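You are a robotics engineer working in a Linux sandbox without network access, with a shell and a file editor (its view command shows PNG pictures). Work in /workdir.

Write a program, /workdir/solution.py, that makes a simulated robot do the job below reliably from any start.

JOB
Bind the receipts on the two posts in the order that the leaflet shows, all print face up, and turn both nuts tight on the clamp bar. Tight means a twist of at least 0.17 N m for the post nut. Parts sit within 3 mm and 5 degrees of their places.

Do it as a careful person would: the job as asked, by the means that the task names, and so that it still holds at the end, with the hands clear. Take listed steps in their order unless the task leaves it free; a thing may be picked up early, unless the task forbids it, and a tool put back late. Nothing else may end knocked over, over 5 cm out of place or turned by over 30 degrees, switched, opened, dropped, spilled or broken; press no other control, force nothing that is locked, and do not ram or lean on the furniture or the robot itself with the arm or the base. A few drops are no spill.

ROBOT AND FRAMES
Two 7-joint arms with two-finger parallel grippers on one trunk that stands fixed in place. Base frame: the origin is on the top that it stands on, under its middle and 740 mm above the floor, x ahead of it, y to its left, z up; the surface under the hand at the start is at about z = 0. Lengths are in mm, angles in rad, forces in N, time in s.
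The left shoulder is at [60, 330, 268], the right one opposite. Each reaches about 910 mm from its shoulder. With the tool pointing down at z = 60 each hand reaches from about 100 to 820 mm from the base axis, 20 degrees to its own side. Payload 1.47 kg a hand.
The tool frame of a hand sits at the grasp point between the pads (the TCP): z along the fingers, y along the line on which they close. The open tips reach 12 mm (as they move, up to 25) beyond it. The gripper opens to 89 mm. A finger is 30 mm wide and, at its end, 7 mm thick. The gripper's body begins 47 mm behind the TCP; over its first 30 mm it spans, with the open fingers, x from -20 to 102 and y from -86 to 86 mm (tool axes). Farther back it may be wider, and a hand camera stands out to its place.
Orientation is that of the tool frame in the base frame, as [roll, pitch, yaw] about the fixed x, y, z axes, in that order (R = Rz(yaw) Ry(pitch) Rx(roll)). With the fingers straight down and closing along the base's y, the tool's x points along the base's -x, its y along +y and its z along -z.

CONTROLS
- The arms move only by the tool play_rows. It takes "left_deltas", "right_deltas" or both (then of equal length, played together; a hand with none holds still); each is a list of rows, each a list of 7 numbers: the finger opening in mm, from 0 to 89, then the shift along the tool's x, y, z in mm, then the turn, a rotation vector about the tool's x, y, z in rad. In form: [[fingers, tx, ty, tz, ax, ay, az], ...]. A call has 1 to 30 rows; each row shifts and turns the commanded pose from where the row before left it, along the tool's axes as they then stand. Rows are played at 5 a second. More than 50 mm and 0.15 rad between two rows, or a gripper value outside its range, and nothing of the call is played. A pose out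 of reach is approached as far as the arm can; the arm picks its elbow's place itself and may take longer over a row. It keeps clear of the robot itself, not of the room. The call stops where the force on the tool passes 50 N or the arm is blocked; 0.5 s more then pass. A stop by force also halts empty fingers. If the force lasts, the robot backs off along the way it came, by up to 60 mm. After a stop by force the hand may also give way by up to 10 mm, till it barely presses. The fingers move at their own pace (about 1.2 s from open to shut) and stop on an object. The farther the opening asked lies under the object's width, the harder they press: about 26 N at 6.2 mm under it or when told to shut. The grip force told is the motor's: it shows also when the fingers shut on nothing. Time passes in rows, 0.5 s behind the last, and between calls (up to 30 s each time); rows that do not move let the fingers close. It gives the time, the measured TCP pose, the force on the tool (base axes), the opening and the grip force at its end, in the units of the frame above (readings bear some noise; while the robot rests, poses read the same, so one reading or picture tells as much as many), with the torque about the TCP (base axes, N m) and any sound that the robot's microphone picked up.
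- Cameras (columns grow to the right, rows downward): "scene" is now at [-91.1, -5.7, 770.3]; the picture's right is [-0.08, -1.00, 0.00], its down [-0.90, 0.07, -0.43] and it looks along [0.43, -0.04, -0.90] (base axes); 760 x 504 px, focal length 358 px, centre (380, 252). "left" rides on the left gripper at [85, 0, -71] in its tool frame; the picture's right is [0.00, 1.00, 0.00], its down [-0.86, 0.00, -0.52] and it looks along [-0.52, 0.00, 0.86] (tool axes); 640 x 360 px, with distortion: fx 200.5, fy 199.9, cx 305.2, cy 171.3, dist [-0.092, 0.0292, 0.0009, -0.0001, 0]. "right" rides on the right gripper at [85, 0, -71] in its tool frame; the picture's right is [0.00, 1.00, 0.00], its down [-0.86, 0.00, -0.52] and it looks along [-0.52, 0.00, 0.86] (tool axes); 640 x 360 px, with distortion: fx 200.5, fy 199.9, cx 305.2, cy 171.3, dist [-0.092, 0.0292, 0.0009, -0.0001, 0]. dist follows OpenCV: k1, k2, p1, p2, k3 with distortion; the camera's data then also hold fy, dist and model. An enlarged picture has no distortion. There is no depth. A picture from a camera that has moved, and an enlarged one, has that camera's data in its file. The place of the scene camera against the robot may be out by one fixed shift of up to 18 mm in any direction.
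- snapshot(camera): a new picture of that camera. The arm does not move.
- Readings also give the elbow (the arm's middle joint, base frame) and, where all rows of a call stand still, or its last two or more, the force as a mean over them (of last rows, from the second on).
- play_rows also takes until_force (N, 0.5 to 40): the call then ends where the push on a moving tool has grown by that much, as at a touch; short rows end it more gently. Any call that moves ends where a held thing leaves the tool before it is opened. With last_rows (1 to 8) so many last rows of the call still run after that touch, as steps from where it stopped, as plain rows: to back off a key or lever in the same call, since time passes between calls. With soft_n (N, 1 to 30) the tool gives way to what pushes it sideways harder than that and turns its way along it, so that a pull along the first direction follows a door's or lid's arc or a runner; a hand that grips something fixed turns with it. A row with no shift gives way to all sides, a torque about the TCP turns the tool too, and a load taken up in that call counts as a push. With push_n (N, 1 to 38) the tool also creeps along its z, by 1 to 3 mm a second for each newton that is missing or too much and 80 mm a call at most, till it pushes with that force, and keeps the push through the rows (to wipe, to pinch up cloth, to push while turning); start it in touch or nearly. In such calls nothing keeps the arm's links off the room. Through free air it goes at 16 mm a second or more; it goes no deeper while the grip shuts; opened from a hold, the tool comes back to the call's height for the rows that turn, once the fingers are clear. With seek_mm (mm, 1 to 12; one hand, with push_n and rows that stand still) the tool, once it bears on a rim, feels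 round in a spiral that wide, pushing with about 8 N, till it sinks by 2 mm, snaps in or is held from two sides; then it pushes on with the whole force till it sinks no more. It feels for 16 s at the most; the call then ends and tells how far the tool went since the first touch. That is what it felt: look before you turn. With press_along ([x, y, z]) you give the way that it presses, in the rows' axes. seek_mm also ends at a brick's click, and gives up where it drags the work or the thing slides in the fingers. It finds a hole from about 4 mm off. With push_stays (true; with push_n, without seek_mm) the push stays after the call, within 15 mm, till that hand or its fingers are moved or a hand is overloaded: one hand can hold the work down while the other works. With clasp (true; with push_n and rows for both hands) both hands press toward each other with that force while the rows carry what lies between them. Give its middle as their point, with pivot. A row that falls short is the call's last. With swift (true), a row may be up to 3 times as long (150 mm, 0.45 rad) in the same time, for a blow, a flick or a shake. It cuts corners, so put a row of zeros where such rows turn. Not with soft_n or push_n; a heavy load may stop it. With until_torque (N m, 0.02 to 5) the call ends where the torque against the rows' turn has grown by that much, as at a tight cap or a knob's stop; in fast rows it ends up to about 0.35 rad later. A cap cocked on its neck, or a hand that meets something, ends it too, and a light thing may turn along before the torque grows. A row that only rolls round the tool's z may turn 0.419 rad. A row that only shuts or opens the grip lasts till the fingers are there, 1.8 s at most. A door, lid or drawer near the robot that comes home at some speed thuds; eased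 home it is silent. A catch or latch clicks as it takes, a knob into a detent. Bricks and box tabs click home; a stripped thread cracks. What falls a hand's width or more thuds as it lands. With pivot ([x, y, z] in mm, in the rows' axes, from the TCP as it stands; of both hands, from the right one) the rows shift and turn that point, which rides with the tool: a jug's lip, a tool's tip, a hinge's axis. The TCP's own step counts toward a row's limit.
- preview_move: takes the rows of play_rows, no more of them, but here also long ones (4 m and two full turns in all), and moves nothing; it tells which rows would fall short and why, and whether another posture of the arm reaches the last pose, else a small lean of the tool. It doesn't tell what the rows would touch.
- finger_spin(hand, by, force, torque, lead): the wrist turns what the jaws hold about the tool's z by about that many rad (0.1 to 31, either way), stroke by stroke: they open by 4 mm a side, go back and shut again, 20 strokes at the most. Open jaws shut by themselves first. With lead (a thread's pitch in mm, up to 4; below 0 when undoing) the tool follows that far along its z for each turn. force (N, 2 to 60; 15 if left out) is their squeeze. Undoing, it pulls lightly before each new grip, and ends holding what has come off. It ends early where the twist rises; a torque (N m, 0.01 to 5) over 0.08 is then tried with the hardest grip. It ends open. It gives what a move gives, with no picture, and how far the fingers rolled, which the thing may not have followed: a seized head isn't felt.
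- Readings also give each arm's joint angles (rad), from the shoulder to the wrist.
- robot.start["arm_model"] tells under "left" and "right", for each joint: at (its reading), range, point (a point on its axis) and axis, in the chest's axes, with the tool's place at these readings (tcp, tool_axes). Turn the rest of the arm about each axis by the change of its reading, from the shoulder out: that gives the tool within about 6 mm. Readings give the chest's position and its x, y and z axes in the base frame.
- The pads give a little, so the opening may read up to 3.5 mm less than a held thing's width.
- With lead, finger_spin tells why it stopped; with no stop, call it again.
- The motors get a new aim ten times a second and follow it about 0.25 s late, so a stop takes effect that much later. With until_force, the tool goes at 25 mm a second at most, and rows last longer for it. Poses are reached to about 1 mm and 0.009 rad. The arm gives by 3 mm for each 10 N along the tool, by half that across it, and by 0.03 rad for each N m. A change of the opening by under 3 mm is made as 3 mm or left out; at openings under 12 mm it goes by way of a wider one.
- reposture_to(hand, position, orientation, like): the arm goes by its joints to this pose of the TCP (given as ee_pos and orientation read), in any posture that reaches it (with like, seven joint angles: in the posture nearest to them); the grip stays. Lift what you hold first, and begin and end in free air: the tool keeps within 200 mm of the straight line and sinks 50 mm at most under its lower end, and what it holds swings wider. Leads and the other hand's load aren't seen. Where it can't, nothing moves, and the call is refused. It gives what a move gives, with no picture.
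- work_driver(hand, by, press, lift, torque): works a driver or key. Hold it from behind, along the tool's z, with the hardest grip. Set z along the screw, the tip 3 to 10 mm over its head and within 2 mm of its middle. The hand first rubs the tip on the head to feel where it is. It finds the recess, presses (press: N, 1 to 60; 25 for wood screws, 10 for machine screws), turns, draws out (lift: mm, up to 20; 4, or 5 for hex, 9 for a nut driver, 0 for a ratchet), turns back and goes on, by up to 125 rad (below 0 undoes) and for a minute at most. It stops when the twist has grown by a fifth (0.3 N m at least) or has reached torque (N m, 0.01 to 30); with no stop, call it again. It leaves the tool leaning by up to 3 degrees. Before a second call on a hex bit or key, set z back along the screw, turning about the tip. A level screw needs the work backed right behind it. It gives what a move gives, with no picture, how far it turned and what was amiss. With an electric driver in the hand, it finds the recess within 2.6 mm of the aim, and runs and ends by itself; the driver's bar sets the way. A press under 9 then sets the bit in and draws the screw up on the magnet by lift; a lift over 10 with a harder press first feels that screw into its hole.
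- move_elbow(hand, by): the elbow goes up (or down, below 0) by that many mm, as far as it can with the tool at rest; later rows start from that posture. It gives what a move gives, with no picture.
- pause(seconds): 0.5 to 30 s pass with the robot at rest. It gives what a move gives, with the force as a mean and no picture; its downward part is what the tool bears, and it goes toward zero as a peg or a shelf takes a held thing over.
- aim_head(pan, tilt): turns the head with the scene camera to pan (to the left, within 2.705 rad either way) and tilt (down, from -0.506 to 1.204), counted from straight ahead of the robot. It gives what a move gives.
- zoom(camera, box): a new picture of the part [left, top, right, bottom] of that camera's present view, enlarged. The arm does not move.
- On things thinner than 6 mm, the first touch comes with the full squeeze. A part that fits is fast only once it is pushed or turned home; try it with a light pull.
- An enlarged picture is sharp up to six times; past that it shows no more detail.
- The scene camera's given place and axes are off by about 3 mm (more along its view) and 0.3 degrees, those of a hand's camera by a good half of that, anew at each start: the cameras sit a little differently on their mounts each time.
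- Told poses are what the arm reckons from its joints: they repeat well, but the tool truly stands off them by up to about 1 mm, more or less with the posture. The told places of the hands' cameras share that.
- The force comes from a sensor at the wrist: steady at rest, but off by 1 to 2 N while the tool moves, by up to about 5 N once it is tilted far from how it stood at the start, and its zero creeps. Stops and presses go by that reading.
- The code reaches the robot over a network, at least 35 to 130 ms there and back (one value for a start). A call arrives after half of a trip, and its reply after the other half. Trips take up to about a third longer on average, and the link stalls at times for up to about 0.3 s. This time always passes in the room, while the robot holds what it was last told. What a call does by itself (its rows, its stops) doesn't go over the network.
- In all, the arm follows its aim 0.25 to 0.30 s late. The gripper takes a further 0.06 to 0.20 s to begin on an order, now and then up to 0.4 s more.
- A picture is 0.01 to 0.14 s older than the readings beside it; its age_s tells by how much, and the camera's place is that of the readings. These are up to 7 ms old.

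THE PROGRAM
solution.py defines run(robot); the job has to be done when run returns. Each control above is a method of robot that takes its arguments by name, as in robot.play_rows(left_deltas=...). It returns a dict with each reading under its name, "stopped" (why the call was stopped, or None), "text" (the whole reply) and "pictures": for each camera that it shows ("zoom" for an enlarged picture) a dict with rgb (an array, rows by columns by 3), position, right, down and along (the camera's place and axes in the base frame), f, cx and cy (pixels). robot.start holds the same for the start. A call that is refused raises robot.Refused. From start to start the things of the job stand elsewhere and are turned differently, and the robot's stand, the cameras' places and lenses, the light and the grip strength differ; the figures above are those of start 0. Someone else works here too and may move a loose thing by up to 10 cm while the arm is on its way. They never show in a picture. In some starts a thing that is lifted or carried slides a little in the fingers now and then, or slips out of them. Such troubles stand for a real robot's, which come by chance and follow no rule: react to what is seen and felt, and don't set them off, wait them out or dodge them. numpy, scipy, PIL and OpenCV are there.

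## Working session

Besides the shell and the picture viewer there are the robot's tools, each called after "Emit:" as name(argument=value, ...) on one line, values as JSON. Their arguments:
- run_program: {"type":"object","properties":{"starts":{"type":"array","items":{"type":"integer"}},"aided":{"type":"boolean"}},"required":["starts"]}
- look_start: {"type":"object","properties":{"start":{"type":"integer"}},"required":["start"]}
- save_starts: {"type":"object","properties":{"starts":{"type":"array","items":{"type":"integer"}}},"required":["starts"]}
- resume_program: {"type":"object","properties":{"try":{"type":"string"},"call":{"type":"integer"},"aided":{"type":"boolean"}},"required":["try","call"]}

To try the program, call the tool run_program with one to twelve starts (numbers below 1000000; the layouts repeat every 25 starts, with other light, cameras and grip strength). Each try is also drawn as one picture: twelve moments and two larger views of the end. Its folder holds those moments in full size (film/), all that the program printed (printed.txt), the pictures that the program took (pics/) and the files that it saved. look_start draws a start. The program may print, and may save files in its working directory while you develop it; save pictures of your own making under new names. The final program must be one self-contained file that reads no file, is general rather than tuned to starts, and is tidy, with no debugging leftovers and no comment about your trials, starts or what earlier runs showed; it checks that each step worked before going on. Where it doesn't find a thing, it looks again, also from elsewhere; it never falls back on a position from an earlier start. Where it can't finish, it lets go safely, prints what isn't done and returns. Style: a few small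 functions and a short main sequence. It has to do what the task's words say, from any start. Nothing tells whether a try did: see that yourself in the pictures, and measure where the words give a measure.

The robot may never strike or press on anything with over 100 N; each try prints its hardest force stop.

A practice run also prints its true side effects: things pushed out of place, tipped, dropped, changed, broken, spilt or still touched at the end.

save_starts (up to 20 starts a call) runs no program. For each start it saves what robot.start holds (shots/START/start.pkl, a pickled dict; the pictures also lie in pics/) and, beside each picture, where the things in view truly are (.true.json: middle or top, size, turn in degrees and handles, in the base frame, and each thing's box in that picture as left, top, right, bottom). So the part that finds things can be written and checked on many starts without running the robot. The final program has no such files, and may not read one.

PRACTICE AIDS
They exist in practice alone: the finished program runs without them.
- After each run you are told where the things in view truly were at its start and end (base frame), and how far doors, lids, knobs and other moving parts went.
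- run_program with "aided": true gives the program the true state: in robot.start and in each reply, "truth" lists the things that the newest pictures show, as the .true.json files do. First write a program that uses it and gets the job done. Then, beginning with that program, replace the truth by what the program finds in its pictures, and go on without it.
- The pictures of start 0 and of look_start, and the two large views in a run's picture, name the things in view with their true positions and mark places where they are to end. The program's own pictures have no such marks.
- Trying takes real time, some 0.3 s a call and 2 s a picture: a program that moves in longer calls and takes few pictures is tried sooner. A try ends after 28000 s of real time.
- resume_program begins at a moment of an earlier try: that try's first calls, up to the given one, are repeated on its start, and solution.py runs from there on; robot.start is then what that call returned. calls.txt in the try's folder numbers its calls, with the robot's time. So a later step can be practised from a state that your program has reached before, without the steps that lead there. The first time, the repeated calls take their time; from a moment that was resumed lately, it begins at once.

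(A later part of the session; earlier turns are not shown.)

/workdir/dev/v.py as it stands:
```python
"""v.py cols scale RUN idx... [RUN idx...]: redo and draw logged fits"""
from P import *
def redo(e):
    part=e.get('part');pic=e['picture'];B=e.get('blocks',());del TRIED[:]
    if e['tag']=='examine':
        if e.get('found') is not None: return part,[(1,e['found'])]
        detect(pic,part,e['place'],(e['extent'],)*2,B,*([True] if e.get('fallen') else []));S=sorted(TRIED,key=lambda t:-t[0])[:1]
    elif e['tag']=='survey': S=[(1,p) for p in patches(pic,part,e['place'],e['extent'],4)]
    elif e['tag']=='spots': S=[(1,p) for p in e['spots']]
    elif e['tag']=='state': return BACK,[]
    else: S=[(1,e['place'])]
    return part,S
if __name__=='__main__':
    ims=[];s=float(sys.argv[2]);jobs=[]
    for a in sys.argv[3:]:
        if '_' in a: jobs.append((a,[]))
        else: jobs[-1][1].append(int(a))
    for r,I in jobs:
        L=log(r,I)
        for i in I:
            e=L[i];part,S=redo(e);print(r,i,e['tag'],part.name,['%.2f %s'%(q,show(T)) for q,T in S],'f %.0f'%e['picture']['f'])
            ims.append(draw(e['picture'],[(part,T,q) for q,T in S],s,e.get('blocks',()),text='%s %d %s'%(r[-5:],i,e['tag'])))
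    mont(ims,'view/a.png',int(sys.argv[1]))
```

```bash
cd /workdir && sed -n "465,560p" runs/061_start312/notes.txt | cut -c1-180 | grep -v " turn \["; python dev/v.py 3 1.0 061_start312 262 269 272 $(grep "examine nut flat 0.50 None" runs/061_start312/notes.txt | tail -5 | awk '{print $NF}' | head -3)
```

```text
1339 #1084 examine cover flat 1.00 [359.4 38.6 64.8 y-10.2 t0.0] [] 273
1339 #1085 posts [0.89] 0.89 [366.3 37.4 9.1 y-10.1 t0.0] 274
1347 #1088 stance right [400.0 -19.9 66.0 y-6.0 t40.1] [323.8 60.7 105.3 y34.6 t0.0]
1361 #1093 examine nut flat 0.50 None ['0.48 [323.7 61.7 91.1 y-10.1 t0.0]'] 275
Setback: the nut could not be gripped
1375 #1101 survey cover 276
1375 #1102 examine cover flat 0.72 [326.3 43.9 71.5 y-8.9 t0.0] [] 277
1380 #1105 examine cover flat 1.00 [360.3 40.0 65.2 y-9.2 t0.0] [] 278
1380 #1106 posts [0.85] 0.85 [366.9 38.3 9.0 y-9.1 t0.0] 279
1382 #1109 examine cover flat 0.99 [360.0 39.8 65.1 y-9.2 t0.0] [] 280
1382 #1110 posts [0.87] 0.87 [366.8 38.4 8.5 y-9.2 t0.0] 281
1387 #1113 stance right [408.2 -23.0 65.5 y23.5 t40.1] [323.9 61.1 104.7 y34.7 t0.0]
1400 #1118 examine nut flat 0.50 None ['0.50 [324.3 62.3 91.8 y-9.2 t0.0]'] 282
Setback: the nut could not be gripped
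1414 #1126 survey cover 283
1414 #1127 examine cover flat 1.00 [367.6 46.7 56.9 y-14.3 t0.1] [] 284
1418 #1130 examine cover flat 0.99 [358.8 33.4 65.2 y-14.6 t0.0] [] 285
1418 #1131 posts [0.95] 0.95 [364.9 31.5 9.0 y-14.6 t0.0] 286
1421 #1134 examine cover flat 1.00 [359.0 33.4 65.1 y-14.6 t0.0] [] 287
1421 #1135 posts [1.] 1.00 [365.3 31.3 8.7 y-14.5 t0.0] 288
1426 #1138 stance right [395.5 -22.2 69.6 y-10.5 t22.9] [324.7 57.8 104.9 y34.4 t0.0]
1435 #1141   ! right [394.8 -23.6 68.9 y-10.6 t22.9] w 0.00 F [-0.6, -0.6, -0.9] stopped in row 4 (right hand): the force on the tool changed by as much as was asked; the  []
1439 #1143 examine nut flat 0.50 None ['0.47 [325.0 58.9 90.8 y-14.5 t0.0]'] 289
Setback: the nut could not be gripped
1453 #1151 survey cover 290
1453 #1152 examine cover flat 1.00 [368.6 48.5 57.2 y-12.3 t0.1] [] 291
1457 #1155 examine cover flat 1.00 [360.1 35.6 65.3 y-12.6 t0.0] [] 292
1457 #1156 posts [0.96] 0.96 [365.9 33.4 8.5 y-12.6 t0.0] 293
1460 #1159 examine cover flat 0.99 [360.3 35.3 65.0 y-12.6 t0.0] [] 294
1460 #1160 posts [0.96] 0.96 [366.7 33.5 8.5 y-12.6 t0.0] 295
1465 #1163 stance right [402.1 -24.4 69.3 y20.1 t22.9] [325.2 58.7 104.7 y34.6 t0.0]
1478 #1168 examine nut flat 0.50 None ['0.48 [325.4 59.4 90.5 y-12.6 t0.0]'] 296
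Setback: the nut could not be gripped
1492 #1176 survey cover 297
1492 #1177 examine cover flat 1.00 [366.8 45.4 56.8 y-15.9 t0.1] [] 298
1497 #1180 examine cover flat 0.90 [361.4 44.3 78.5 y-16.1 t0.0] [] 299
1497 #1181 posts [0.13] 0.50 [366.7 33.5 8.5 y-12.6 t0.0] 300
1502 #1184 survey cover 301
1502 #1185 examine cover flat 1.00 [366.8 45.4 56.8 y-15.9 t0.1] [] 302
1502 #1186 examine cover flat 0.74 [324.8 36.9 70.6 y-15.9 t0.0] [] 303
1508 #1189 examine cover flat 0.99 [358.0 32.2 65.2 y-16.2 t0.0] [] 304
1508 #1190 posts [1.] 1.00 [364.3 29.8 8.5 y-16.1 t0.0] 305
1510 #1193 examine cover flat 0.99 [357.9 32.3 65.1 y-16.2 t0.0] [] 306
1510 #1194 posts [1.] 1.00 [364.3 30.0 8.8 y-16.1 t0.0] 307
1515 #1197 stance right [403.9 -34.7 65.8 y45.2 t40.1] [324.4 57.7 105.0 y34.4 t0.0]
1529 #1202 examine nut flat 0.50 None ['0.46 [325.1 58.7 90.8 y-16.1 t0.0]'] 308
Setback: the nut could not be gripped
1543 #1210 survey cover 309
1543 #1211 examine cover flat 1.00 [366.5 43.0 56.6 y-17.6 t0.1] [] 310
1547 #1214 examine cover flat 0.99 [357.6 29.8 65.0 y-17.8 t0.0] [] 311
1547 #1215 posts [1.] 1.00 [363.8 26.7 8.6 y-17.8 t0.0] 312
1549 #1218 examine cover flat 0.99 [357.7 29.7 64.8 y-17.8 t0.0] [] 313
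1549 #1219 posts [0.98] 0.98 [364.1 27.4 8.8 y-17.8 t0.0] 314
1555 #1222 stance right [397.4 -33.9 69.6 y43.5 t22.9] [325.0 56.2 105.0 y34.3 t0.0]
1569 #1227 examine nut flat 0.51 [325.4 57.4 90.8 y-17.7 t0.0] [] 315
1577 #1232 take nut [325.4 57.4 105.0 y34.3 t0.0] short 0 [-0.27  0.15  0.28] tips 79.48 width 24.80
Done: the receipts are bound and both nuts are tight.
end: robot time 1604, calls 1249, cpu 231
061_start312 262 examine nut ['0.50 [320.2 54.3 91.6 y-5.2 t0.0]'] f 629
061_start312 269 examine nut ['1.00 [319.9 54.6 90.7 y-4.0 t0.0]'] f 635
061_start312 272 examine nut ['1.00 [402.1 48.5 90.9 y-6.8 t0.0]'] f 641
061_start312 275 examine nut ['0.48 [323.7 61.7 91.1 y-10.1 t0.0]'] f 635
061_start312 282 examine nut ['0.50 [324.3 62.3 91.8 y-9.2 t0.0]'] f 635
061_start312 289 examine nut ['0.47 [325.0 58.9 90.8 y-14.5 t0.0]'] f 641
```

View /workdir/view/a.png

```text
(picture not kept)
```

```bash
cd /workdir && cat src/b_see.py
```

```text
# ---------------------------------------------------------------- seeing

GOOD = 0.5      # share of a part's edges that has to be found
TILTS = (0.5, 0, 0), (-0.5, 0, 0), (1.1, 0, 0), (-1.1, 0, 0), (0, 0.4, 0), (0, -0.4, 0)
FALLEN = [*itertools.product((5, 20, 40, 60, 80), [(0, 0, 0)]),     # heights and tilts at which a part may land
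          *itertools.product((18, 35, 60), TILTS)]
TRIED = []  #D


def project(picture, points):
    rays = points - picture["position"]
    depth = np.maximum(rays @ picture["along"], 1.0)
    return np.stack([picture["f"] * (rays @ picture["right"]) / depth + picture["cx"] - 0.5,
                     picture["f"] * (rays @ picture["down"]) / depth + picture["cy"] - 0.5], -1)


def sample(image, pixels):
    """Colours at these pixels; NaN outside the picture."""
    return cv2.remap(image, pixels.astype(np.float32), None, cv2.INTER_LINEAR, borderValue=(np.nan,) * 3)


def colours_at(picture, points):
    return sample(picture["smooth"], project(picture, points))


def tint(rgb):
    red, green, blue = np.moveaxis(np.log(rgb + 4.0), -1, 0)
    return np.stack([red - green, blue - green, (red + green + blue) / 3], -1)


def wood_tint(picture):
    """The tint of the wooden top, which stands for the camera's colour cast and exposure."""
    tints = tint(picture["rgb"][::3, ::3]).reshape(-1, 3)
    wooden = (np.abs(tints[:, :2] - (0.18, -0.31)) < 0.17).all(1)
    return np.median(tints[wooden], 0) if wooden.sum() > 200 else np.array([0.18, -0.31, 4.45])


def likeness(picture, rgb, part):
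    """How well each colour suits the part, from 0 to 1. Vivid colours and black shift most with the light."""
    off = tint(rgb) - picture["wood"] - part.colour
    slack = 0.075 + 0.16 * np.hypot(part.colour[0] + 0.19, part.colour[1] - 0.31) + 0.04 * part.nut
    far = (off[..., 0] ** 2 + off[..., 1] ** 2) / slack ** 2 + ((off[..., 2] + 0.1) / (1.4 * part.shade)) ** 2
    return np.nan_to_num(1 / (1 + (far / 2) ** 2))


def box_corners(left, bottom, right, top):
    return np.array([[left, bottom], [right, bottom], [right, top], [left, top]], float)


def circle(x, y, radius, count):
    angles = np.arange(count) * 2 * np.pi / count
    return np.c_[x + radius * np.cos(angles), y + radius * np.sin(angles)]


def outline(part, margin=0):
    x, y = np.array(part.size[:2]) / 2 + margin
    if part.nut:
        return circle(0, 0, NUT_RINGS[0][0] + margin, 32)
    corners = box_corners(-x, -y, x, y)
    if part.tab is None:
        return corners
    return np.insert(corners, 2, box_corners(x, part.tab - 6.9, x + 14, part.tab + 6.9), axis=0)


def space_round(part, place, margin):
    """Points that span the part and a margin round it."""
    rim = outline(part, margin)
    return apply(place, np.c_[rim, np.zeros(len(rim))])


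def line(start, end, spacing):
    """Rows of point and tangent along a straight edge."""
    start, way = np.array(start, float), np.subtract(end, start)
    length = np.linalg.norm(way)
    count = max(1, int(length / spacing)) if length > 0.5 else 0
    return np.array([[*(start + way * (i + 0.5) / count), *way / length] for i in range(count)]).reshape(-1, 6)


def contour(corners, eye, top=0, foot=0):
    """The edges of a counterclockwise polygon at the height top, but at foot where the eye sees its wall."""
    edges = []
    for start, end in zip(corners, np.roll(corners, -1, 0)):
        z = foot if (eye[:2] - start) @ (end[1] - start[1], start[0] - end[0]) > 0 else top
        edges.append(line((*start, z), (*end, z), 3.5))
    return np.vstack(edges)


def grazed(edges, eye, radius):
    """Moves edges from the core of a rounded shape out to where the eye's rays graze it."""
    outward = np.cross(edges[:, 3:], eye - edges[:, :3])
    return np.c_[edges[:, :3] + radius * outward / np.linalg.norm(outward, axis=1, keepdims=True), edges[:, 3:]]


def finger_edges():
    """The outline of the wide open fingers as their camera sees it, in the tool frame."""
    spans = np.array([[(15, 52.1, -4), (15, 52.1, 9)], [(13.3, 50, 12.2), (13.3, 47.4, 12.2)],
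                      [(8, 44.4, 10.2), (-12, 44.4, 10.2)], [(-14.3, 44.4, 8), (-14.3, 44.4, -20)]])
    return np.vstack([line(*ends, 0.8) for ends in (*spans, *spans[:, ::-1] * (1, -1, 1))])


def nut_edges(part, eye):
    """The outline of a nut that has fallen over, and its hole if that shows. On edge, its boss points along -x."""
    lie = pose((5.5, 0, -12.5), (0, np.pi / 2, 0)) if part == NUT_ON_EDGE else pose((0, 0, -16), (np.pi, 0, 0))
    *rings, top, bottom = (apply(lie, np.c_[circle(0, 0, radius, 32), np.full(32, z)])
                           for radius, z in (*NUT_RINGS, (2.85, 0), (2.85, -16)))
    points, sight = np.vstack(rings), eye / np.linalg.norm(eye)
    across = np.cross((0, 1, 0.01), sight)
    flat = (points - eye) @ np.c_[across, np.cross(sight, across)] / ((eye - points) @ sight)[:, None]
    hull = cv2.convexHull(1000 * flat.astype(np.float32), returnPoints=False)[:, 0]
    groups = [(0, line(points[a], points[b], 2)) for a, b in zip(hull, np.roll(hull, -1)) if (a < 64) == (b < 64)]
    for hole, facing in ((top, lie[:3, 2]), (bottom, -lie[:3, 2])):
        if facing @ sight > 0.25:
            groups += [(1, line(start, end, 1)) for start, end in zip(hole[::2], np.roll(hole[::2], 1, 0))]
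    return groups


def flanks(tip, eye, length, spacing):
    """The sides of the thread below a post's tip."""
    ends = tip - (0, 0, length), tip - (0, 0, 2.5)
    return np.vstack([grazed(line(*ends[::way], spacing), eye, 2.5) for way in (1, -1)])


def visible_edges(part, eye):
    """The edges that the eye sees: rows of point, tangent and group (0 outline, 1 holes or posts, 2 label)."""
    if part == FINGERS:
        return np.pad(finger_edges(), ((0, 0), (0, 1)))
    if part in (NUT_ON_EDGE, NUT_FACE_DOWN):
        return np.vstack([np.c_[edges, np.full(len(edges), group)] for group, edges in nut_edges(part, eye)])
    radius = part.rounding
    groups = [(0, grazed(contour(outline(part, -radius), eye, -radius, radius - part.wall), eye, radius))]
    groups += [(1, contour(circle(*hole, 16)[::-1], eye, 0, -part.size[2] * part.thin)) for hole in part.holes]
    if part.label:
        groups.append((2, contour(box_corners(*part.label), eye)))
    if part == BAR_ON_EDGE and abs(eye[1]) > 0.3 * np.linalg.norm(eye):
        flank = pose((0, np.copysign(4.5, eye[1]), -9), (np.pi / 2, 0, 0))
        rims = [apply(flank, np.c_[circle(*hole, 16), np.zeros(16)]) for hole in BAR.holes]
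        groups += [(1, line(*ends, 2)) for rim in rims for ends in zip(rim, np.roll(rim, 1, 0))]
    if part == BACK:
        groups += [(1, flanks(tip, eye, 15, 1)) for tip in POSTS]
    return np.vstack([np.c_[edges, np.full(len(edges), group)] for group, edges in groups])


def as_block(part, place):
    """A block is a pose with the low and the high corner of a box."""
    rim = outline(part, 1)
    return place, (*rim.min(0), -part.size[2] - 0.5), (*rim.max(0), 0.3)


def moved(by, blocks):
    return tuple((by @ place, low, high) for place, low, high in blocks)


def hidden(points, eye, blocks):
    """Which points lie behind any of the blocks."""
    mask = np.zeros(len(points), bool)
    for place, low, high in blocks:
        start = apply(inv(place), eye)
        rays = apply(inv(place), points) - start + 1e-9
        crossings = np.sort([(np.array(low) - start) / rays, (np.array(high) - start) / rays], 0)
        enter, leave = crossings[0].max(1), crossings[1].min(1)
        mask |= (enter < leave) & (enter < 1) & (leave > 0)
    return mask


def edges_in_view(picture, part, place, blocks):
    edges = visible_edges(part, apply(inv(place), picture["position"]))
    points = apply(place, edges[:, :3])
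    pixels = project(picture, points)
    framed = ((pixels > 8) & (pixels + 8 < picture["rgb"].shape[1::-1])).all(1)
    return edges[framed & ~hidden(points, picture["position"], [*blocks, *moved(place, part.load)])]


def edge_offsets(picture, part, place, edges, reach):
    """For each edge point: how far off (px) the picture's edge lies, within about reach mm, and how clear it is."""
    rims = np.c_[edges[:, :2], np.where((edges[:, 2] == -part.wall) & (part.wall > 10), 0, edges[:, 2])]
    points = edges[:, :3], edges[:, :3] + edges[:, 3:6], rims
    pixels, along, rims = (project(picture, apply(place, each)) for each in points)
    along = (along - pixels) / (np.linalg.norm(along - pixels, axis=1, keepdims=True) + 1e-9)
    outward = along[:, ::-1] * (-1, 1)
    span = max(1.5, reach * picture["f"] / np.linalg.norm(place[:3, 3] - picture["position"]))
    steps = np.arange(-int(1.5 * span) - 5, int(1.5 * span) + 5.1, 0.5)
    across = pixels[:, None] + steps[:, None] * outward[:, None]
    colours = np.mean([sample(picture["smooth"], across + shift * along[:, None]) for shift in (-1, 0, 1)], 0)
    change = np.nan_to_num(np.linalg.norm(colours[:, 8:-4] - colours[:, 4:-8], axis=2))
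    steps, to_rim = steps[6:-6], ((rims - pixels) * outward).sum(1, keepdims=True)
    steps = np.where(abs(steps - to_rim) < abs(steps), steps - to_rim, steps)     # a wall shows by its rim or its foot
    own = likeness(picture, colours, part)
    border = np.where(edges[:, 6:] == 0, 0.15 + own[:, 1:-11] * (1.2 - own[:, 11:-1]), 1)
    peaks = (change >= np.roll(change, 1, 1)) & (change >= np.roll(change, -1, 1))
    merit = (peaks * np.sqrt(change) * border * np.exp(-0.5 * (steps / span) ** 2))[:, 1:-1]
    best, rows = merit.argmax(1) + 1, np.arange(len(edges))
    before, at, after = (change[rows, best + i] for i in (-1, 0, 1))
    offsets = steps[rows, best] + 0.25 * (before - after) / np.minimum(before - 2 * at + after, -1e-6)
    return outward, offsets, np.clip((at - 4) / 8, 0, 1) * (merit.max(1) > 0), span


def fit(picture, part, guess, slack, blocks=(), within=7):
    """Refines a pose until the part's edges lie on the picture's, which are sought within so many mm of them.

    slack tells how far its height and tilt may be off. Returns the pose and, for each group of edges in view,
    the share that was found; the outline comes first. Of two holes or posts, the clearer one counts.
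    """
    place = guess
    prior = np.diag(1 / np.array([30, 30, slack[0], slack[1], slack[1], 0.5]))
    for reach in np.minimum(within, (7, 5, 3.5, 2.5, 2.5, 1.5, 1.5, 1, 0.7, 0.7)):
        edges = edges_in_view(picture, part, place, blocks)
        if len(edges) < 25:
            return place, [0.0]
        outward, offsets, clarity, span = edge_offsets(picture, part, place, edges, reach)
        pixels = project(picture, apply(place, edges[:, :3]))
        slopes = np.stack([((project(picture, apply(place @ pose(d[:3], d[3:]), edges[:, :3])) - pixels)
                            * outward).sum(1) for d in np.eye(6) * 1e-3], 1) * 1e3
        drift = inv(guess) @ place
        drift, step = np.r_[drift[:3, 3], turn_of(drift)], np.zeros(6)
        for scale in (span, span / 2, span / 3, span / 4):
            weights = clarity / (1 + ((offsets - slopes @ step) / scale) ** 2) ** 2 / scale ** 2 / 4
            step = np.linalg.solve(slopes.T * weights @ slopes + prior ** 2,
                                   slopes.T @ (weights * offsets) - prior ** 2 @ drift)
        place = place @ pose(step[:3], step[3:])
    found = clarity * (np.abs(offsets - slopes @ step) < 0.7 * span)
    groups, ends = edges[:, 6], np.where((edges[:, 6] == 1) & (not part.nut), edges[:, 0] > 0, 0)
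    shares = [[found[(groups == group) & (ends == end)] for end in (0, 1)] for group in np.unique(groups)]
    return place, [max(each.sum() / max(len(each), 8) for each in share) for share in shares]


def find_mark(picture, part, place, mark):
    """Where, in the part's frame, an enlarged picture shows this hole or post tip, and how clearly.

    The flat end of a post is even in colour. The holes of a thin sheet are bevelled, and their lower rims show.
    """
    eye = apply(inv(place), picture["position"])
    if part == BACK:
        rim = contour(circle(*mark[:2], 1.5, 16), eye, mark[2], mark[2])
    else:
        rim = contour(circle(*mark[:2], 3.25, 32)[::-1], eye, *part.thin * np.array([-0.35, 0.35 - part.size[2]]))
    edges = np.vstack([rim, flanks(mark, eye, 7.5, 0.6)]) if part == BACK else rim
    shifts = np.stack(np.meshgrid(*[np.arange(-5, 5, 0.07)] * 2, 0), -1).reshape(-1, 1, 3)
    pixels = project(picture, apply(place, edges[:, :3] + shifts))
    along = np.subtract(*(project(picture, apply(place, edges[:, :3] + way * edges[:, 3:])) for way in (0.1, -0.1)))
    lengths = np.linalg.norm(along, axis=1, keepdims=True)
    outward = along[:, ::-1] * (-1, 1) / lengths * lengths.max()
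    own, other = (sample(picture["smooth"], pixels + way * outward) for way in (-1, 1))
    end = own[:, :len(rim)]
    step, stray = (np.linalg.norm(change, axis=2) for change in (own - other, end - end.mean(1, keepdims=True)))
    scores = np.nan_to_num((step / (step + 12)).mean(1) - 0.7 * (part == BACK) * (stray / (stray + 12)).mean(1))
    return mark + shifts[scores.argmax(), 0], scores.max()


def patches(picture, part, plane, extent, count):
    """Poses in the plane, within extent (x, y) of its origin, of the patches most like the part in colour and shape."""
    cell = 2.0
    length, width, thickness = part.size
    xs, ys = (np.arange(-half - length / 2, half + length / 2, cell) for half in extent)
    grid = np.stack([*np.meshgrid(xs, ys), np.full((len(ys), len(xs)), -thickness / 2)], -1)
    like = likeness(picture, colours_at(picture, apply(plane, grid)), part).astype(np.float32)
    u, v = np.meshgrid(*[np.arange(-int(length / 3) - 4, int(length / 3) + 5) * cell] * 2)
    angles = [0] if part.nut else np.radians(np.arange(-88, 90, 4))
    scores = []
    for angle in angles:
        x, y = u * np.cos(angle) + v * np.sin(angle), v * np.cos(angle) - u * np.sin(angle)
        out = np.hypot(x, y) - length / 2 if part.nut else np.maximum(abs(x) - length / 2, abs(y) - width / 2)
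        rim, ring = (out < 0) & (out > -14), (out > 2) & (out < 10)
        scores.append(cv2.filter2D(like, -1, rim / rim.sum() - 0.8 * ring / ring.sum(), borderType=cv2.BORDER_CONSTANT))
    score, turn = np.max(scores, 0), np.argmax(scores, 0)
    for _ in range(count):
        at = np.unravel_index(score.argmax(), score.shape)
        if score[at] < 0.25:
            return
        yield plane @ level(*grid[at][:2], 0, angles[turn[at]])
        score[np.linalg.norm(grid - grid[at], axis=2) < max(width / 2, 25)] = 0


def coloured(picture, part, place, blocks):
    """Whether the rim of the part's top has its colour, as far as it is in view."""
    corners = outline(replace(part, tab=None), -3)
    points = apply(place, contour(corners, np.zeros(3))[:, :3])
    points = points[~hidden(points, picture["position"], blocks)]
    return len(points) > 0 and likeness(picture, colours_at(picture, points[None]), part).mean() > 0.25


def along_ray(picture, place, z):
    """The pose at this height that lies behind the same pixel."""
    ray = picture["position"] - place[:3, 3]
    return pose(ray * (z - place[2, 3]) / ray[2]) @ place


def printed(picture, place, blocks):
    """Whether a sheet shows print: marks away from its edges and holes that are darker or lighter than the rest."""
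    points = apply(place, np.stack(np.meshgrid(np.arange(-55, 55, 0.5), np.arange(-23, 9, 0.5), 0), -1)[:, :, 0])
    light = np.nan_to_num(tint(colours_at(picture, points))[..., 2]).astype(np.float32)
    seen = (light > 0) & ~hidden(points.reshape(-1, 3), picture["position"], blocks).reshape(light.shape)
    kinds = cv2.MORPH_TOPHAT, cv2.MORPH_BLACKHAT
    marks = np.maximum(*(cv2.morphologyEx(light, kind, np.ones((9, 9))) for kind in kinds))
    return (seen & (marks > 0.25)).sum() > 0.03 * seen.sum()


def looks_right(picture, part, place, blocks):
    blocks = [*blocks, *moved(place, part.load)]
    if part.sheet and printed(picture, place, blocks) != (part.lie == "flat"):
        return False
    return coloured(picture, part, place, blocks)


def lies_at(picture, part, place, blocks):
    """Whether the part is seen just at this pose."""
    found, shares = fit(picture, part, place, (1, 0.003), blocks, within=1.5)
    note("lies at", part.name, np.array(shares), inv(place) @ found, keep("seat", picture, part=part, place=place, blocks=blocks))  #D
    close = np.linalg.norm((found - place)[:3, 3]) < 3
    return min(shares) > 0.7 and close and looks_right(picture, part, found, blocks)


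def detect(picture, part, plane, extent, blocks, fallen=False):
    """How well the part is seen at or near the plane's origin, and its pose. A freer fit has to be clearly better."""
    slacks = ((0.3, 0.003), (10, 0.003)) if part.nut else ((10, 0.003), (10, 0.15))
    turns = 12 if part == NUT_ON_EDGE else 2 if part.sheet or part == BACK else 1
    shifts = [(0, 0)] + list(circle(0, 0, 4.5, 4)) * (part == NUT)
    guesses = [patch @ level(*shift, 0, 2 * np.pi * i / turns) for patch in patches(picture, part, plane, extent, 2)
               for i in range(turns) for shift in shifts] + [plane]
    if fallen:
        part, slacks = replace(part, label=()), slacks[1:]
        guesses = [along_ray(picture, guess, z) @ pose(turn=tilt) for guess in guesses for z, tilt in FALLEN
                   if not (tilt[0] and not part.sheet or tilt[1] and part.nut)]
    plain = part in (BAR_ON_EDGE, NUT_ON_EDGE, NUT_FACE_DOWN) or fallen and part == BAR     # and so easily mistaken
    best = GOOD + 0.2 * plain, None
    for guess, (rank, slack) in itertools.product(guesses, enumerate(slacks)):
        place, shares = fit(picture, part, guess, slack, blocks)
        TRIED.append((min(shares), place))  #D
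        quality = min(shares) - 0.08 * rank - 0.1 * fallen
        another = part.nut and abs(place[2, 3] - guess[2, 3]) > 30
        if quality > best[0] and not another and looks_right(picture, part, place, blocks):
            best = quality, place
    return (GOOD, None) if best[1] is None else best


def develop(picture, wood):
    return dict(picture, wood=wood, smooth=cv2.GaussianBlur(picture["rgb"].astype(np.float32), (0, 0), 0.7))


def box_round(lens, points):
    """The box, in a camera's whole picture, that takes in these points."""
    flat = (project(lens, points) - (lens["cx"], lens["cy"])) / lens["f"]
    square, (k1, k2, *_) = np.minimum((flat ** 2).sum(1, keepdims=True), 3), lens.get("dist", (0, 0))
    pixels = flat * (1 + k1 * square + k2 * square ** 2) * lens["f"] + (lens["cx"], lens["cy"])
    size = np.array(lens["rgb"].shape[1::-1])
    return np.r_[np.clip(pixels.min(0) - 8, 0, size - 60), np.clip(pixels.max(0) + 8, 60, size)].astype(int).tolist()
```

```bash
cd /workdir && cat dev/P.py | head -60; grep -h "examine nut flat" runs/05[12]_*/notes.txt runs/061_*/notes.txt | grep -E " (8[89]|9[0-4])\.[0-9] y" | awk '{print $6}' | sort -n | uniq -c | tr '\n' ';'; echo; grep -H -B6 "nut does not lie in its seat" runs/05[12]_*/notes.txt runs/061_*/notes.txt | cut -c1-190
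```

```text
import sys,pickle,json,time,glob,re
sys.path.insert(0,'/workdir');sys.path.insert(0,'/workdir/dev')
exec(''.join(open('/workdir/src/'+f).read() for f in('a_head.py','b_see.py','c_move.py','d_job.py')))
from mont import mont
np.set_printoptions(precision=2,suppress=True,linewidth=170)
ALL={p.name.split()[0]:p for p in LEAFLET_ORDER};ALL.update(back=BACK,bar=BAR,nut=NUT)
BY={p.name:p for p in(*LEAFLET_ORDER,BACK,NUT,FINGERS)}
def note(*a): pass
def keep(*a,**k): pass
def show(place): return "None" if place is None else "[%.1f %.1f %.1f y%.1f t%.1f]" % (*place[:3, 3], np.degrees(yaw_of(place)), np.degrees(tilt_of(place)))
def tried():
    best = sorted(TRIED, key=lambda t: -t[0])[:3]; del TRIED[:]
    return ["%.2f %s" % (q, show(p)) for q, p in best]
def topart(d):
    if isinstance(d,str): return BY[d]
    p=Part(**d)
    return p
def log(run,only=None):
    L=pickle.load(open(glob.glob('/workdir/runs/%s/log.pkl'%run)[0],'rb'))
    for i,e in enumerate(L):
        if 'part' in e: e['part']=topart(e['part'])
        if only is None or i in only:
            p=e['picture'];e['picture']=develop(p,p['wood'] if 'wood' in p else wood_tint(p))
    return L
def bgr(pic,s=1,gain=1.3): return cv2.convertScaleAbs(cv2.resize(np.ascontiguousarray(pic['rgb'][:,:,::-1]),None,fx=s,fy=s,interpolation=cv2.INTER_CUBIC),alpha=gain)
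def dots(im,px,col,s=1):
    for u in (px+.5)*s-.5:
        if np.all(np.abs(u)<5000): cv2.circle(im,tuple(int(v*16) for v in u),12,col,-1,cv2.LINE_AA,4)
def draw(pic,items,s=1,blocks=(),crop=False,text=''):
    im=bgr(pic,s);Q=[]
    for part,T,q in items:
        e=visible_edges(part,apply(inv(T),pic['position']));X=apply(T,e[:,:3]);X=X[~hidden(X,pic['position'],[*blocks,*moved(T,part.load)])]
        px=project(pic,X);Q.append(px*s);dots(im,px,(0,255,0) if q>.5 else (0,0,255),s)
    if crop and Q and len(np.vstack(Q)):
        Q=np.vstack(Q);a=np.maximum(Q.min(0)-15,0).astype(int);b=(Q.max(0)+15).astype(int);im=np.ascontiguousarray(im[a[1]:b[1],a[0]:b[0]])
    if text: cv2.putText(im,text,(4,16),0,.55,(0,255,255),2)
    return im
     21 0.50;      2 0.51;      2 0.56;      1 0.57;      1 0.59;      1 0.60;      5 0.62;      1 0.64;      2 0.65;      1 0.66;      4 0.67;      1 0.68;      7 0.69;      6 0.70;      5 0.71;      6 0.72;      4 0.73;      2 0.74;      6 0.75;      3 0.76;      2 0.77;      3 0.78;     10 0.79;      7 0.80;      4 0.81;      4 0.82;      5 0.83;      2 0.84;      8 0.85;      4 0.86;      8 0.87;      7 0.88;      8 0.89;      6 0.90;      3 0.91;      7 0.92;      2 0.93;      1 0.94;
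runs/051_start208/notes.txt- 757 #631   run [194.1 -33.0 105.4 y-83.1 t0.1] w 23.00 wrist 2.43
runs/051_start208/notes.txt- 768 #636   ! right [194.5 -33.7 105.7 y120.4 t0.2] w 23.00 F [-0.8, -0.3, 0.4] stopped in row 4 (right hand): the torque grew by the amount asked; the commanded 
runs/051_start208/notes.txt- 768 #636   run [194.5 -33.7 105.7 y120.4 t0.2] w 23.00 wrist -0.96
runs/051_start208/notes.txt- 773 #641 examine cover flat 0.98 [235.4 -20.7 65.6 y39.5 t0.0] [] 179
runs/051_start208/notes.txt- 773 #642 posts [0.73 1.  ] 0.94 [240.1 -16.3 9.3 y39.3 t0.1] 180
runs/051_start208/notes.txt- 773 #643 examine nut flat 0.50 None ['0.89 [195.3 -33.9 91.3 y39.6 t0.1]'] 181
runs/051_start208/notes.txt:Setback: the nut does not lie in its seat
--
runs/051_start208/notes.txt- 811 #668 lower: left -5.68
runs/051_start208/notes.txt- 812 #669   ! right [194.2 -32.6 106.8 y25.9 t0.2] w 23.00 F [-0.5, 0.8, -0.1] stopped in row 3 (right hand): the torque grew by the amount asked; the commanded p
runs/051_start208/notes.txt- 812 #669   run [194.2 -32.6 106.8 y25.9 t0.2] w 23.00 wrist 0.45
runs/051_start208/notes.txt- 816 #674 examine cover flat 0.95 [233.4 -21.4 65.3 y38.9 t0.1] [] 190
runs/051_start208/notes.txt- 816 #675 posts [0.75 1.  ] 0.94 [238.2 -17.2 9.2 y38.7 t0.0] 191
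runs/051_start208/notes.txt- 816 #676 examine nut flat 0.50 None ['0.89 [193.4 -34.3 91.1 y39.0 t0.0]'] 192
runs/051_start208/notes.txt:Setback: the nut does not lie in its seat
--
runs/052_start257/notes.txt- 718 #637   run [215.0 -67.0 105.6 y-95.2 t0.2] w 23.10 wrist 2.29
runs/052_start257/notes.txt- 732 #642   run [214.9 -67.5 104.9 y-95.0 t0.3] w 23.10 wrist 2.29
runs/052_start257/notes.txt- 740 #647   ! right [215.2 -67.7 106.4 y157.0 t0.2] w 23.10 F [-0.3, -0.4, 0.3] stopped in row 3 (right hand): the torque grew by the amount asked; the commanded 
runs/052_start257/notes.txt- 740 #647   run [215.2 -67.7 106.4 y157.0 t0.2] w 23.10 wrist -1.72
runs/052_start257/notes.txt- 746 #652 examine cover flat 1.00 [241.4 -32.8 65.5 y76.6 t0.1] [] 188
runs/052_start257/notes.txt- 746 #653 posts [0.86 0.5 ] 0.50 [241.5 -26.2 10.3 y76.3 t0.1] 189
runs/052_start257/notes.txt:Setback: the nut does not lie in its seat
--
runs/052_start264/notes.txt- 712 #613   run [215.3 -103.5 107.2 y-95.9 t0.3] w 24.80 wrist 2.17
runs/052_start264/notes.txt- 723 #618   run [215.3 -103.8 107.4 y-95.4 t0.2] w 24.80 wrist 2.17
runs/052_start264/notes.txt- 732 #623   ! right [215.7 -104.1 108.6 y117.4 t0.2] w 24.80 F [0.3, 1.0, 0.4] stopped in row 3 (right hand): the torque grew by the amount asked; the commanded p
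runs/052_start264/notes.txt- 732 #623   run [215.7 -104.1 108.6 y117.4 t0.2] w 24.80 wrist -1.12
runs/052_start264/notes.txt- 737 #628 examine cover flat 0.98 [255.0 -119.3 66.3 y0.2 t0.0] [] 178
runs/052_start264/notes.txt- 737 #629 posts [1.   0.38] 0.50 [261.2 -118.7 10.7 y-0.0 t0.0] 179
runs/052_start264/notes.txt:Setback: the nut does not lie in its seat
--
runs/061_start301/notes.txt- 696 #574   run [361.9 -74.9 105.0 y-115.2 t0.1] w 23.30 wrist 2.69
runs/061_start301/notes.txt- 709 #579   run [362.0 -75.3 105.2 y-115.3 t0.1] w 23.30 wrist 2.69
runs/061_start301/notes.txt- 720 #584   ! right [362.0 -74.5 105.7 y67.2 t0.3] w 23.30 F [-1.5, -0.8, 0.6] stopped in row 5 (right hand): the torque grew by the amount asked; the commanded p
runs/061_start301/notes.txt- 720 #584   run [362.0 -74.5 105.7 y67.2 t0.3] w 23.30 wrist -0.50
runs/061_start301/notes.txt- 724 #589 examine cover flat 1.00 [351.1 -116.5 65.9 y-84.0 t0.0] [] 168
runs/061_start301/notes.txt- 724 #590 posts [0.96 0.5 ] 0.50 [351.3 -122.4 10.2 y-84.4 t0.0] 169
runs/061_start301/notes.txt:Setback: the nut does not lie in its seat
```

```bash
cd /workdir && n=$(grep -n "does not lie" runs/061_start301/notes.txt | head -1 | cut -d: -f1); sed -n "$((n-2)),$((n+150))p" runs/061_start301/notes.txt | cut -c1-170 | grep -v " turn \[" | head -150; python dev/v.py 3 1.0 052_start257 189 052_start264 179 061_start301 169
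```

```text
 724 #589 examine cover flat 1.00 [351.1 -116.5 65.9 y-84.0 t0.0] [] 168
 724 #590 posts [0.96 0.5 ] 0.50 [351.3 -122.4 10.2 y-84.4 t0.0] 169
Setback: the nut does not lie in its seat
 730 #594 survey cover 170
 730 #595 examine cover flat 0.99 [343.8 -110.5 56.3 y-83.4 t0.0] [] 171
 736 #598 examine cover flat 0.92 [351.3 -116.3 65.4 y-84.4 t0.7] [] 172
 736 #599 posts [1.   0.22] 0.50 [351.3 -122.4 10.2 y-84.4 t0.0] 173
 742 #602 survey cover 174
 742 #603 examine cover flat 0.99 [343.8 -110.5 56.3 y-83.4 t0.0] [] 175
 742 #604 examine cover flat 1.00 [343.7 -110.5 56.2 y-83.4 t0.0] [] 176
 742 #605 examine cover flat 0.61 [524.1 -246.0 64.1 y90.5 t0.0] [] 177
 742 #606 examine cover flat 0.58 [524.1 -246.7 64.2 y90.6 t0.0] [] 178
 749 #609 examine cover flat 0.97 [351.2 -116.2 65.6 y-83.9 t0.0] [] 179
 749 #610 posts [1.   0.51] 0.53 [351.5 -121.7 8.5 y-84.1 t0.0] 180
 752 #613 examine cover flat 1.00 [351.0 -116.6 65.2 y-84.0 t0.0] [] 181
 752 #614 posts [1.   0.47] 0.50 [351.5 -121.7 8.5 y-84.1 t0.0] 182
 757 #617 survey nut 183
 757 #618 examine nut flat 0.96 [186.9 75.4 16.0 y0.5 t0.0] [] 184
 757 #619 examine nut flat 0.84 [353.3 -68.9 82.4 y-0.1 t0.0] [] 185
 757 #620 examine nut flat 0.50 None ['0.34 [421.3 422.4 20.8 y-52.9 t0.0]'] 186
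 757 #621 examine nut flat 0.50 None ['0.23 [302.0 -626.0 79.7 y-161.5 t0.0]'] 187
 757 #622 examine nut flat 0.50 None ['0.28 [324.2 -473.8 39.0 y-81.2 t0.0]'] 188
 757 #623 examine nut flat 0.50 None ['0.40 [-91.1 -7.1 19.9 y83.7 t0.0]'] 189
 757 #624 examine nut flat 0.50 None ['0.36 [380.5 387.4 78.9 y-49.5 t0.0]'] 190
 814 #626 resync [1.6 0.1 -0.1 y0.1 t0.3]
 814 #627 examine nut flat 0.97 [197.7 71.6 16.0 y0.5 t0.0] [] 191
 814 #629 choose left [5.24 0.   0.  ] 0.74
 820 #631 examine nut flat 0.94 [198.1 71.5 16.0 y1.0 t0.0] [] 192
 836 #641 take nut [198.1 71.5 30.2 y-59.0 t0.0] short 0 [ 0.68  0.19 -0.53] tips 5.45 width 24.80
 842 #651 in hand [0.94 0.92] [-0.3 -0.3 0.5 y0.1 t0.3] 193
 842 #652 examine cover flat 1.00 [350.2 -115.3 65.0 y-83.9 t0.0] [] 194
 842 #653 posts [0.92 0.54] 0.54 [350.6 -122.7 9.0 y-84.2 t0.0] 195
 842 #654 pinpoint binder back [-4.58  0.53  0.  ] 0.20 196
 845 #656 in hand [0.82 0.92] [-0.2 0.3 -0.4 y0.0 t0.1] 197
 845 #656 pinpoint hidden
 850 #660   ! left [362.3 -75.9 121.6 y-54.6 t0.1] w 24.80 F [-0.7, 0.0, 1.4] stopped in row 2 (left hand): the force on the tool changed by as much as was asked; the c [
 850 #660 sink [0.45 0.68 0.31 0.19]
 850 #660 lower: left 9.93
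 851 #661   ! left [362.7 -76.4 121.5 y-54.6 t0.1] w 24.80 F [-0.4, -0.3, 1.0] stopped in row 3 (left hand): the force on the tool changed by as much as was asked; the c 
 851 #661 pushed: left 9.83
 868 #662   ! left [361.6 -78.4 121.4 y-55.3 t0.6] w 24.80 F [0.3, -0.8, 6.7]  ['the left tool went since the first touch: [-1.9, -1.5, -0.2]']
 868 #662 sought: left 9.73
 870 #663   ! left [360.7 -77.4 121.3 y-54.8 t0.5] w 24.80 F [-0.7, -0.5, 1.2] stopped in row 3 (left hand): the force on the tool changed by as much as was asked; the c 
 870 #663 pushed: left 9.63
 887 #664   ! left [359.2 -79.3 120.9 y-55.2 t0.3] w 24.80 F [0.7, -0.8, 5.7]  ['the left tool went since the first touch: [-1.6, -1.5, -0.2]']
 887 #664 sought: left 9.23
 890 #672 resync [-3.2 0.8 3.7 y-0.3 t0.4]
 890 #673 in hand [0.93 0.72] [0.1 -0.4 0.9 y0.0 t0.4] 198
 890 #674 examine cover flat 1.00 [349.4 -115.6 66.1 y96.0 t0.0] [] 199
 890 #675 posts [0.31 0.89] 0.50 [350.6 -122.7 9.0 y-84.2 t0.0] 200
 893 #677 examine cover flat 0.99 [348.9 -115.9 64.6 y-84.0 t0.1] [] 201
 893 #678 posts [0.94 0.83] 0.83 [349.4 -122.0 9.0 y-84.2 t0.1] 202
 897 #686 in hand [0.95 1.  ] [0.2 0.1 0.4 y0.1 t0.2] 203
 897 #687 examine cover flat 0.93 [349.6 -115.8 66.1 y96.1 t0.0] [] 204
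 897 #688 posts [0.43 1.  ] 0.50 [349.4 -122.0 9.0 y-84.2 t0.1] 205
 900 #690 examine cover flat 0.94 [349.1 -116.2 65.7 y96.1 t0.1] [] 206
 900 #691 posts [0.5  0.94] 0.51 [349.5 -122.0 9.1 y-84.1 t0.0] 207
 904 #699 in hand [0.91 1.  ] [-0.0 -0.3 0.2 y0.1 t0.3] 208
 904 #700 examine cover flat 0.97 [349.9 -115.9 64.9 y-83.9 t0.0] [] 209
 904 #701 posts [1.   0.93] 0.93 [350.3 -121.9 9.3 y-84.2 t0.0] 210
 904 #702 pinpoint binder back [-5.   -1.08  0.  ] 0.24 211
 906 #704 in hand [0.78 1.  ] [0.1 0.1 -0.0 y0.0 t0.1] 212
 906 #704 pinpoint hidden
 910 #707   ! left [361.8 -75.1 120.8 y-9.2 t0.4] w 24.80 F [-1.0, 0.0, 0.7] stopped in row 2 (left hand): the force on the tool changed by as much as was asked; the c []
 910 #707 sink [0.23 0.8  0.56]
 910 #707 lower: left 10.37
 911 #708   ! left [361.8 -74.8 120.8 y-9.1 t0.4] w 24.80 F [-1.0, -0.5, 1.0] stopped in row 3 (left hand): the force on the tool changed by as much as was asked; the c [
 911 #708 pushed: left 10.37
 928 #709   ! left [360.9 -74.4 120.7 y-10.3 t0.2] w 24.80 F [-2.3, -1.5, 6.9]  ['the left tool went since the first touch: [-1.5, 1.3, -0.2]']
 928 #709 sought: left 10.27
 929 #710   ! left [360.3 -73.4 120.6 y-9.5 t0.4] w 24.80 F [-0.9, -0.6, 1.1] stopped in row 3 (left hand): the force on the tool changed by as much as was asked; the c [
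 929 #710 pushed: left 10.17
 947 #711   ! left [359.0 -74.7 120.1 y-10.1 t0.2] w 24.80 F [0.8, -1.0, 6.2]  ['the left tool went since the first touch: [-1.9, -1.3, -0.4]']
 947 #711 sought: left 9.67
 952 #719 resync [1.1 3.0 2.7 y-1.2 t0.2]
 952 #720 in hand [0.94 0.93] [-0.2 0.1 0.6 y0.0 t0.1] 213
 952 #721 examine cover flat 1.00 [351.3 -115.5 65.3 y-83.6 t0.1] [] 214
 952 #722 posts [0.89 0.75] 0.75 [351.6 -124.4 9.0 y-84.2 t0.0] 215
 952 #723 pinpoint binder back [ 3.89 -4.86  0.  ] 0.24 216
 955 #725 in hand [0.76 1.  ] [-0.0 0.0 -0.0 y0.1 t0.2] 217
 955 #725 pinpoint hidden
 958 #728   ! left [362.5 -78.2 120.3 y-100.0 t0.9] w 24.80 F [-0.8, -0.2, 1.6] stopped in row 2 (left hand): the force on the tool changed by as much as was asked; the c
 958 #728 sink [0.25 0.13 0.3 ]
 958 #728 lower: left 10.72
 959 #729   ! left [362.7 -78.6 120.2 y-100.0 t0.9] w 24.80 F [-0.8, 0.0, 1.3] stopped in row 3 (left hand): the force on the tool changed by as much as was asked; the c 
 959 #729 pushed: left 10.62
 977 #730   ! left [361.0 -78.4 119.9 y-100.9 t0.8] w 24.80 F [-2.6, -1.1, 7.9]  ['the left tool went since the first touch: [-2.2, 1.0, -0.2]']
 977 #730 sought: left 10.32
 978 #731   ! left [361.4 -78.0 119.5 y-100.1 t0.6] w 24.80 F [-0.8, -0.3, 1.4] stopped in row 3 (left hand): the force on the tool changed by as much as was asked; the c
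 978 #731 pushed: left 9.92
 995 #732   ! left [360.6 -78.6 119.2 y-101.0 t0.7] w 24.80 F [0.5, -0.9, 6.8]  ['the left tool went since the first touch: [-1.0, -1.3, -0.2]']
 995 #732 sought: left 9.62
 999 #740 resync [-3.1 2.2 4.1 y-1.1 t0.3]
 999 #741 in hand [0.96 1.  ] [-0.0 0.2 0.8 y0.0 t0.4] 218
 999 #742 examine cover flat 0.94 [349.9 -114.5 64.8 y-84.0 t0.0] [] 219
 999 #743 posts [0.42 0.87] 0.50 [351.6 -124.4 9.0 y-84.2 t0.0] 220
1001 #744 resync [0.5 1.3 -0.6 y0.2 t0.4]
1001 #745 examine cover flat 0.99 [349.6 -115.3 64.7 y-83.9 t0.0] [] 221
1001 #746 posts [1.   0.56] 0.56 [349.9 -121.4 8.9 y-84.1 t0.0] 222
1005 #754 in hand [0.93 0.86] [-0.1 -0.1 0.3 y0.0 t0.2] 223
1005 #755 examine cover flat 1.00 [349.6 -115.4 65.8 y96.0 t0.0] [] 224
1005 #756 posts [0.31 0.89] 0.50 [349.9 -121.4 8.9 y-84.1 t0.0] 225
1008 #758 examine cover flat 0.99 [349.1 -116.0 64.5 y-84.0 t0.1] [] 226
1008 #759 posts [0.94 0.78] 0.78 [349.7 -122.0 8.8 y-84.2 t0.0] 227
Setback: the nut does not go onto the posts
1026 #770 survey cover 228
1026 #771 examine cover flat 0.99 [343.9 -110.5 56.3 y-83.6 t0.0] [] 229
1032 #774 examine cover flat 0.99 [351.1 -116.3 65.8 y-84.1 t0.0] [] 230
1032 #775 posts [1.   0.28] 0.50 [349.7 -122.0 8.8 y-84.2 t0.0] 231
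1037 #778 survey cover 232
1037 #779 examine cover flat 0.99 [343.9 -110.5 56.4 y-83.6 t0.0] [] 233
1037 #780 examine cover flat 1.00 [343.8 -110.5 56.2 y-83.4 t0.0] [] 234
1037 #781 examine cover flat 0.62 [523.9 -215.9 64.1 y90.6 t0.0] [] 235
1037 #782 examine cover flat 0.58 [524.1 -246.7 64.2 y90.6 t0.0] [] 236
1044 #785 examine cover flat 0.94 [351.1 -116.2 65.6 y-84.1 t0.0] [] 237
1044 #786 posts [1.   0.21] 0.50 [349.7 -122.0 8.8 y-84.2 t0.0] 238
1047 #789 examine cover flat 0.93 [351.4 -116.5 65.6 y-84.1 t0.0] [] 239
1047 #790 posts [1.   0.31] 0.50 [349.7 -122.0 8.8 y-84.2 t0.0] 240
1050 #793 examine cover flat 0.75 [545.8 -258.3 66.3 y-96.0 t10.2] [] 241
1050 #794 posts [0.23 0.28] 0.50 [349.7 -122.0 8.8 y-84.2 t0.0] 242
1053 #797 examine cover flat 0.82 [561.1 -260.5 42.3 y90.4 t0.0] [] 243
1053 #798 posts [0.78 0.34] 0.50 [349.7 -122.0 8.8 y-84.2 t0.0] 244
1056 #801 examine cover flat 1.00 [351.2 -116.2 65.9 y-84.1 t0.1] [] 245
1056 #802 posts [1.   0.23] 0.50 [349.7 -122.0 8.8 y-84.2 t0.0] 246
1062 #805 survey nut 247
1062 #806 examine nut flat 0.99 [184.7 74.1 16.0 y0.4 t0.0] [] 248
1062 #807 examine nut flat 0.84 [353.1 -68.9 82.7 y-0.1 t0.0] [] 249
1062 #808 examine nut flat 0.50 None ['0.38 [380.6 387.4 78.7 y-49.5 t0.0]'] 250
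1062 #809 examine nut flat 0.50 None ['0.24 [301.2 -555.3 80.4 y-163.2 t0.0]'] 251
1062 #810 examine nut flat 0.50 None ['0.26 [332.0 -482.3 25.0 y-85.9 t0.0]'] 252
1062 #811 examine nut flat 0.50 None ['0.39 [-16.6 -2.4 60.1 y92.6 t0.0]'] 253
1062 #812 examine nut flat 0.50 None ['0.37 [380.5 387.4 78.8 y-49.6 t0.0]'] 254
1115 #815 examine nut flat 0.99 [195.6 70.3 16.0 y0.4 t0.0] [] 255
1115 #817 choose left [4.97 0.   0.  ] 0.76
1120 #819 examine nut flat 0.97 [195.9 70.5 16.0 y1.0 t0.0] [] 256
1132 #825 take nut [195.9 70.5 30.2 y-74.0 t0.0] short 0 [ 0.26  0.21 -0.43] tips 5.35 width 24.10
1137 #835 in hand [1.   0.96] [-0.2 -0.7 0.7 y0.0 t0.3] 257
1137 #836 examine cover flat 1.00 [350.5 -115.3 65.9 y-83.9 t0.0] [] 258
1137 #837 posts [0.95 1.  ] 0.95 [351.2 -122.8 9.0 y-84.2 t0.0] 259
1137 #838 pinpoint binder back [ 4.94 -3.67  0.  ] 0.23 260
1140 #840 in hand [0.85 1.  ] [0.0 -0.4 0.3 y0.0 t0.4] 261
1140 #840 pinpoint hidden
1144 #843   ! left [361.9 -74.7 121.3 y-69.3 t1.1] w 24.10 F [-0.9, -0.4, 1.2] stopped in row 2 (left hand): the force on the tool changed by as much as was asked; the c 
1144 #843 sink [0.12 0.26 0.1 ]
1144 #843 lower: left 10.69
1145 #844   ! left [362.5 -75.3 121.2 y-69.3 t1.1] w 23.30 F [-1.2, -0.7, 0.6] stopped in row 3 (left hand): the force on the tool changed by as much as was asked; the c 
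1145 #844 pushed: left 10.59
1162 #845   ! left [360.7 -76.8 120.5 y-69.4 t0.4] w 23.30 F [0.5, 0.0, 6.8]  ['the left tool went since the first touch: [-1.8, -1.4, -0.1]']
1162 #845 sought: left 9.89
1163 #846   ! left [359.9 -76.4 120.4 y-69.5 t0.7] w 23.30 F [-0.8, -0.6, 1.7] stopped in row 3 (left hand): the force on the tool changed by as much as was asked; the c 
052_start257 189 binder binder back ['1.00 [242.7 -25.4 9.1 y76.5 t0.0]'] f 326
052_start264 179 binder binder back ['1.00 [261.8 -119.0 9.8 y0.0 t0.0]'] f 348
061_start301 169 binder binder back ['1.00 [352.1 -122.1 7.8 y-84.2 t0.0]'] f 347
```

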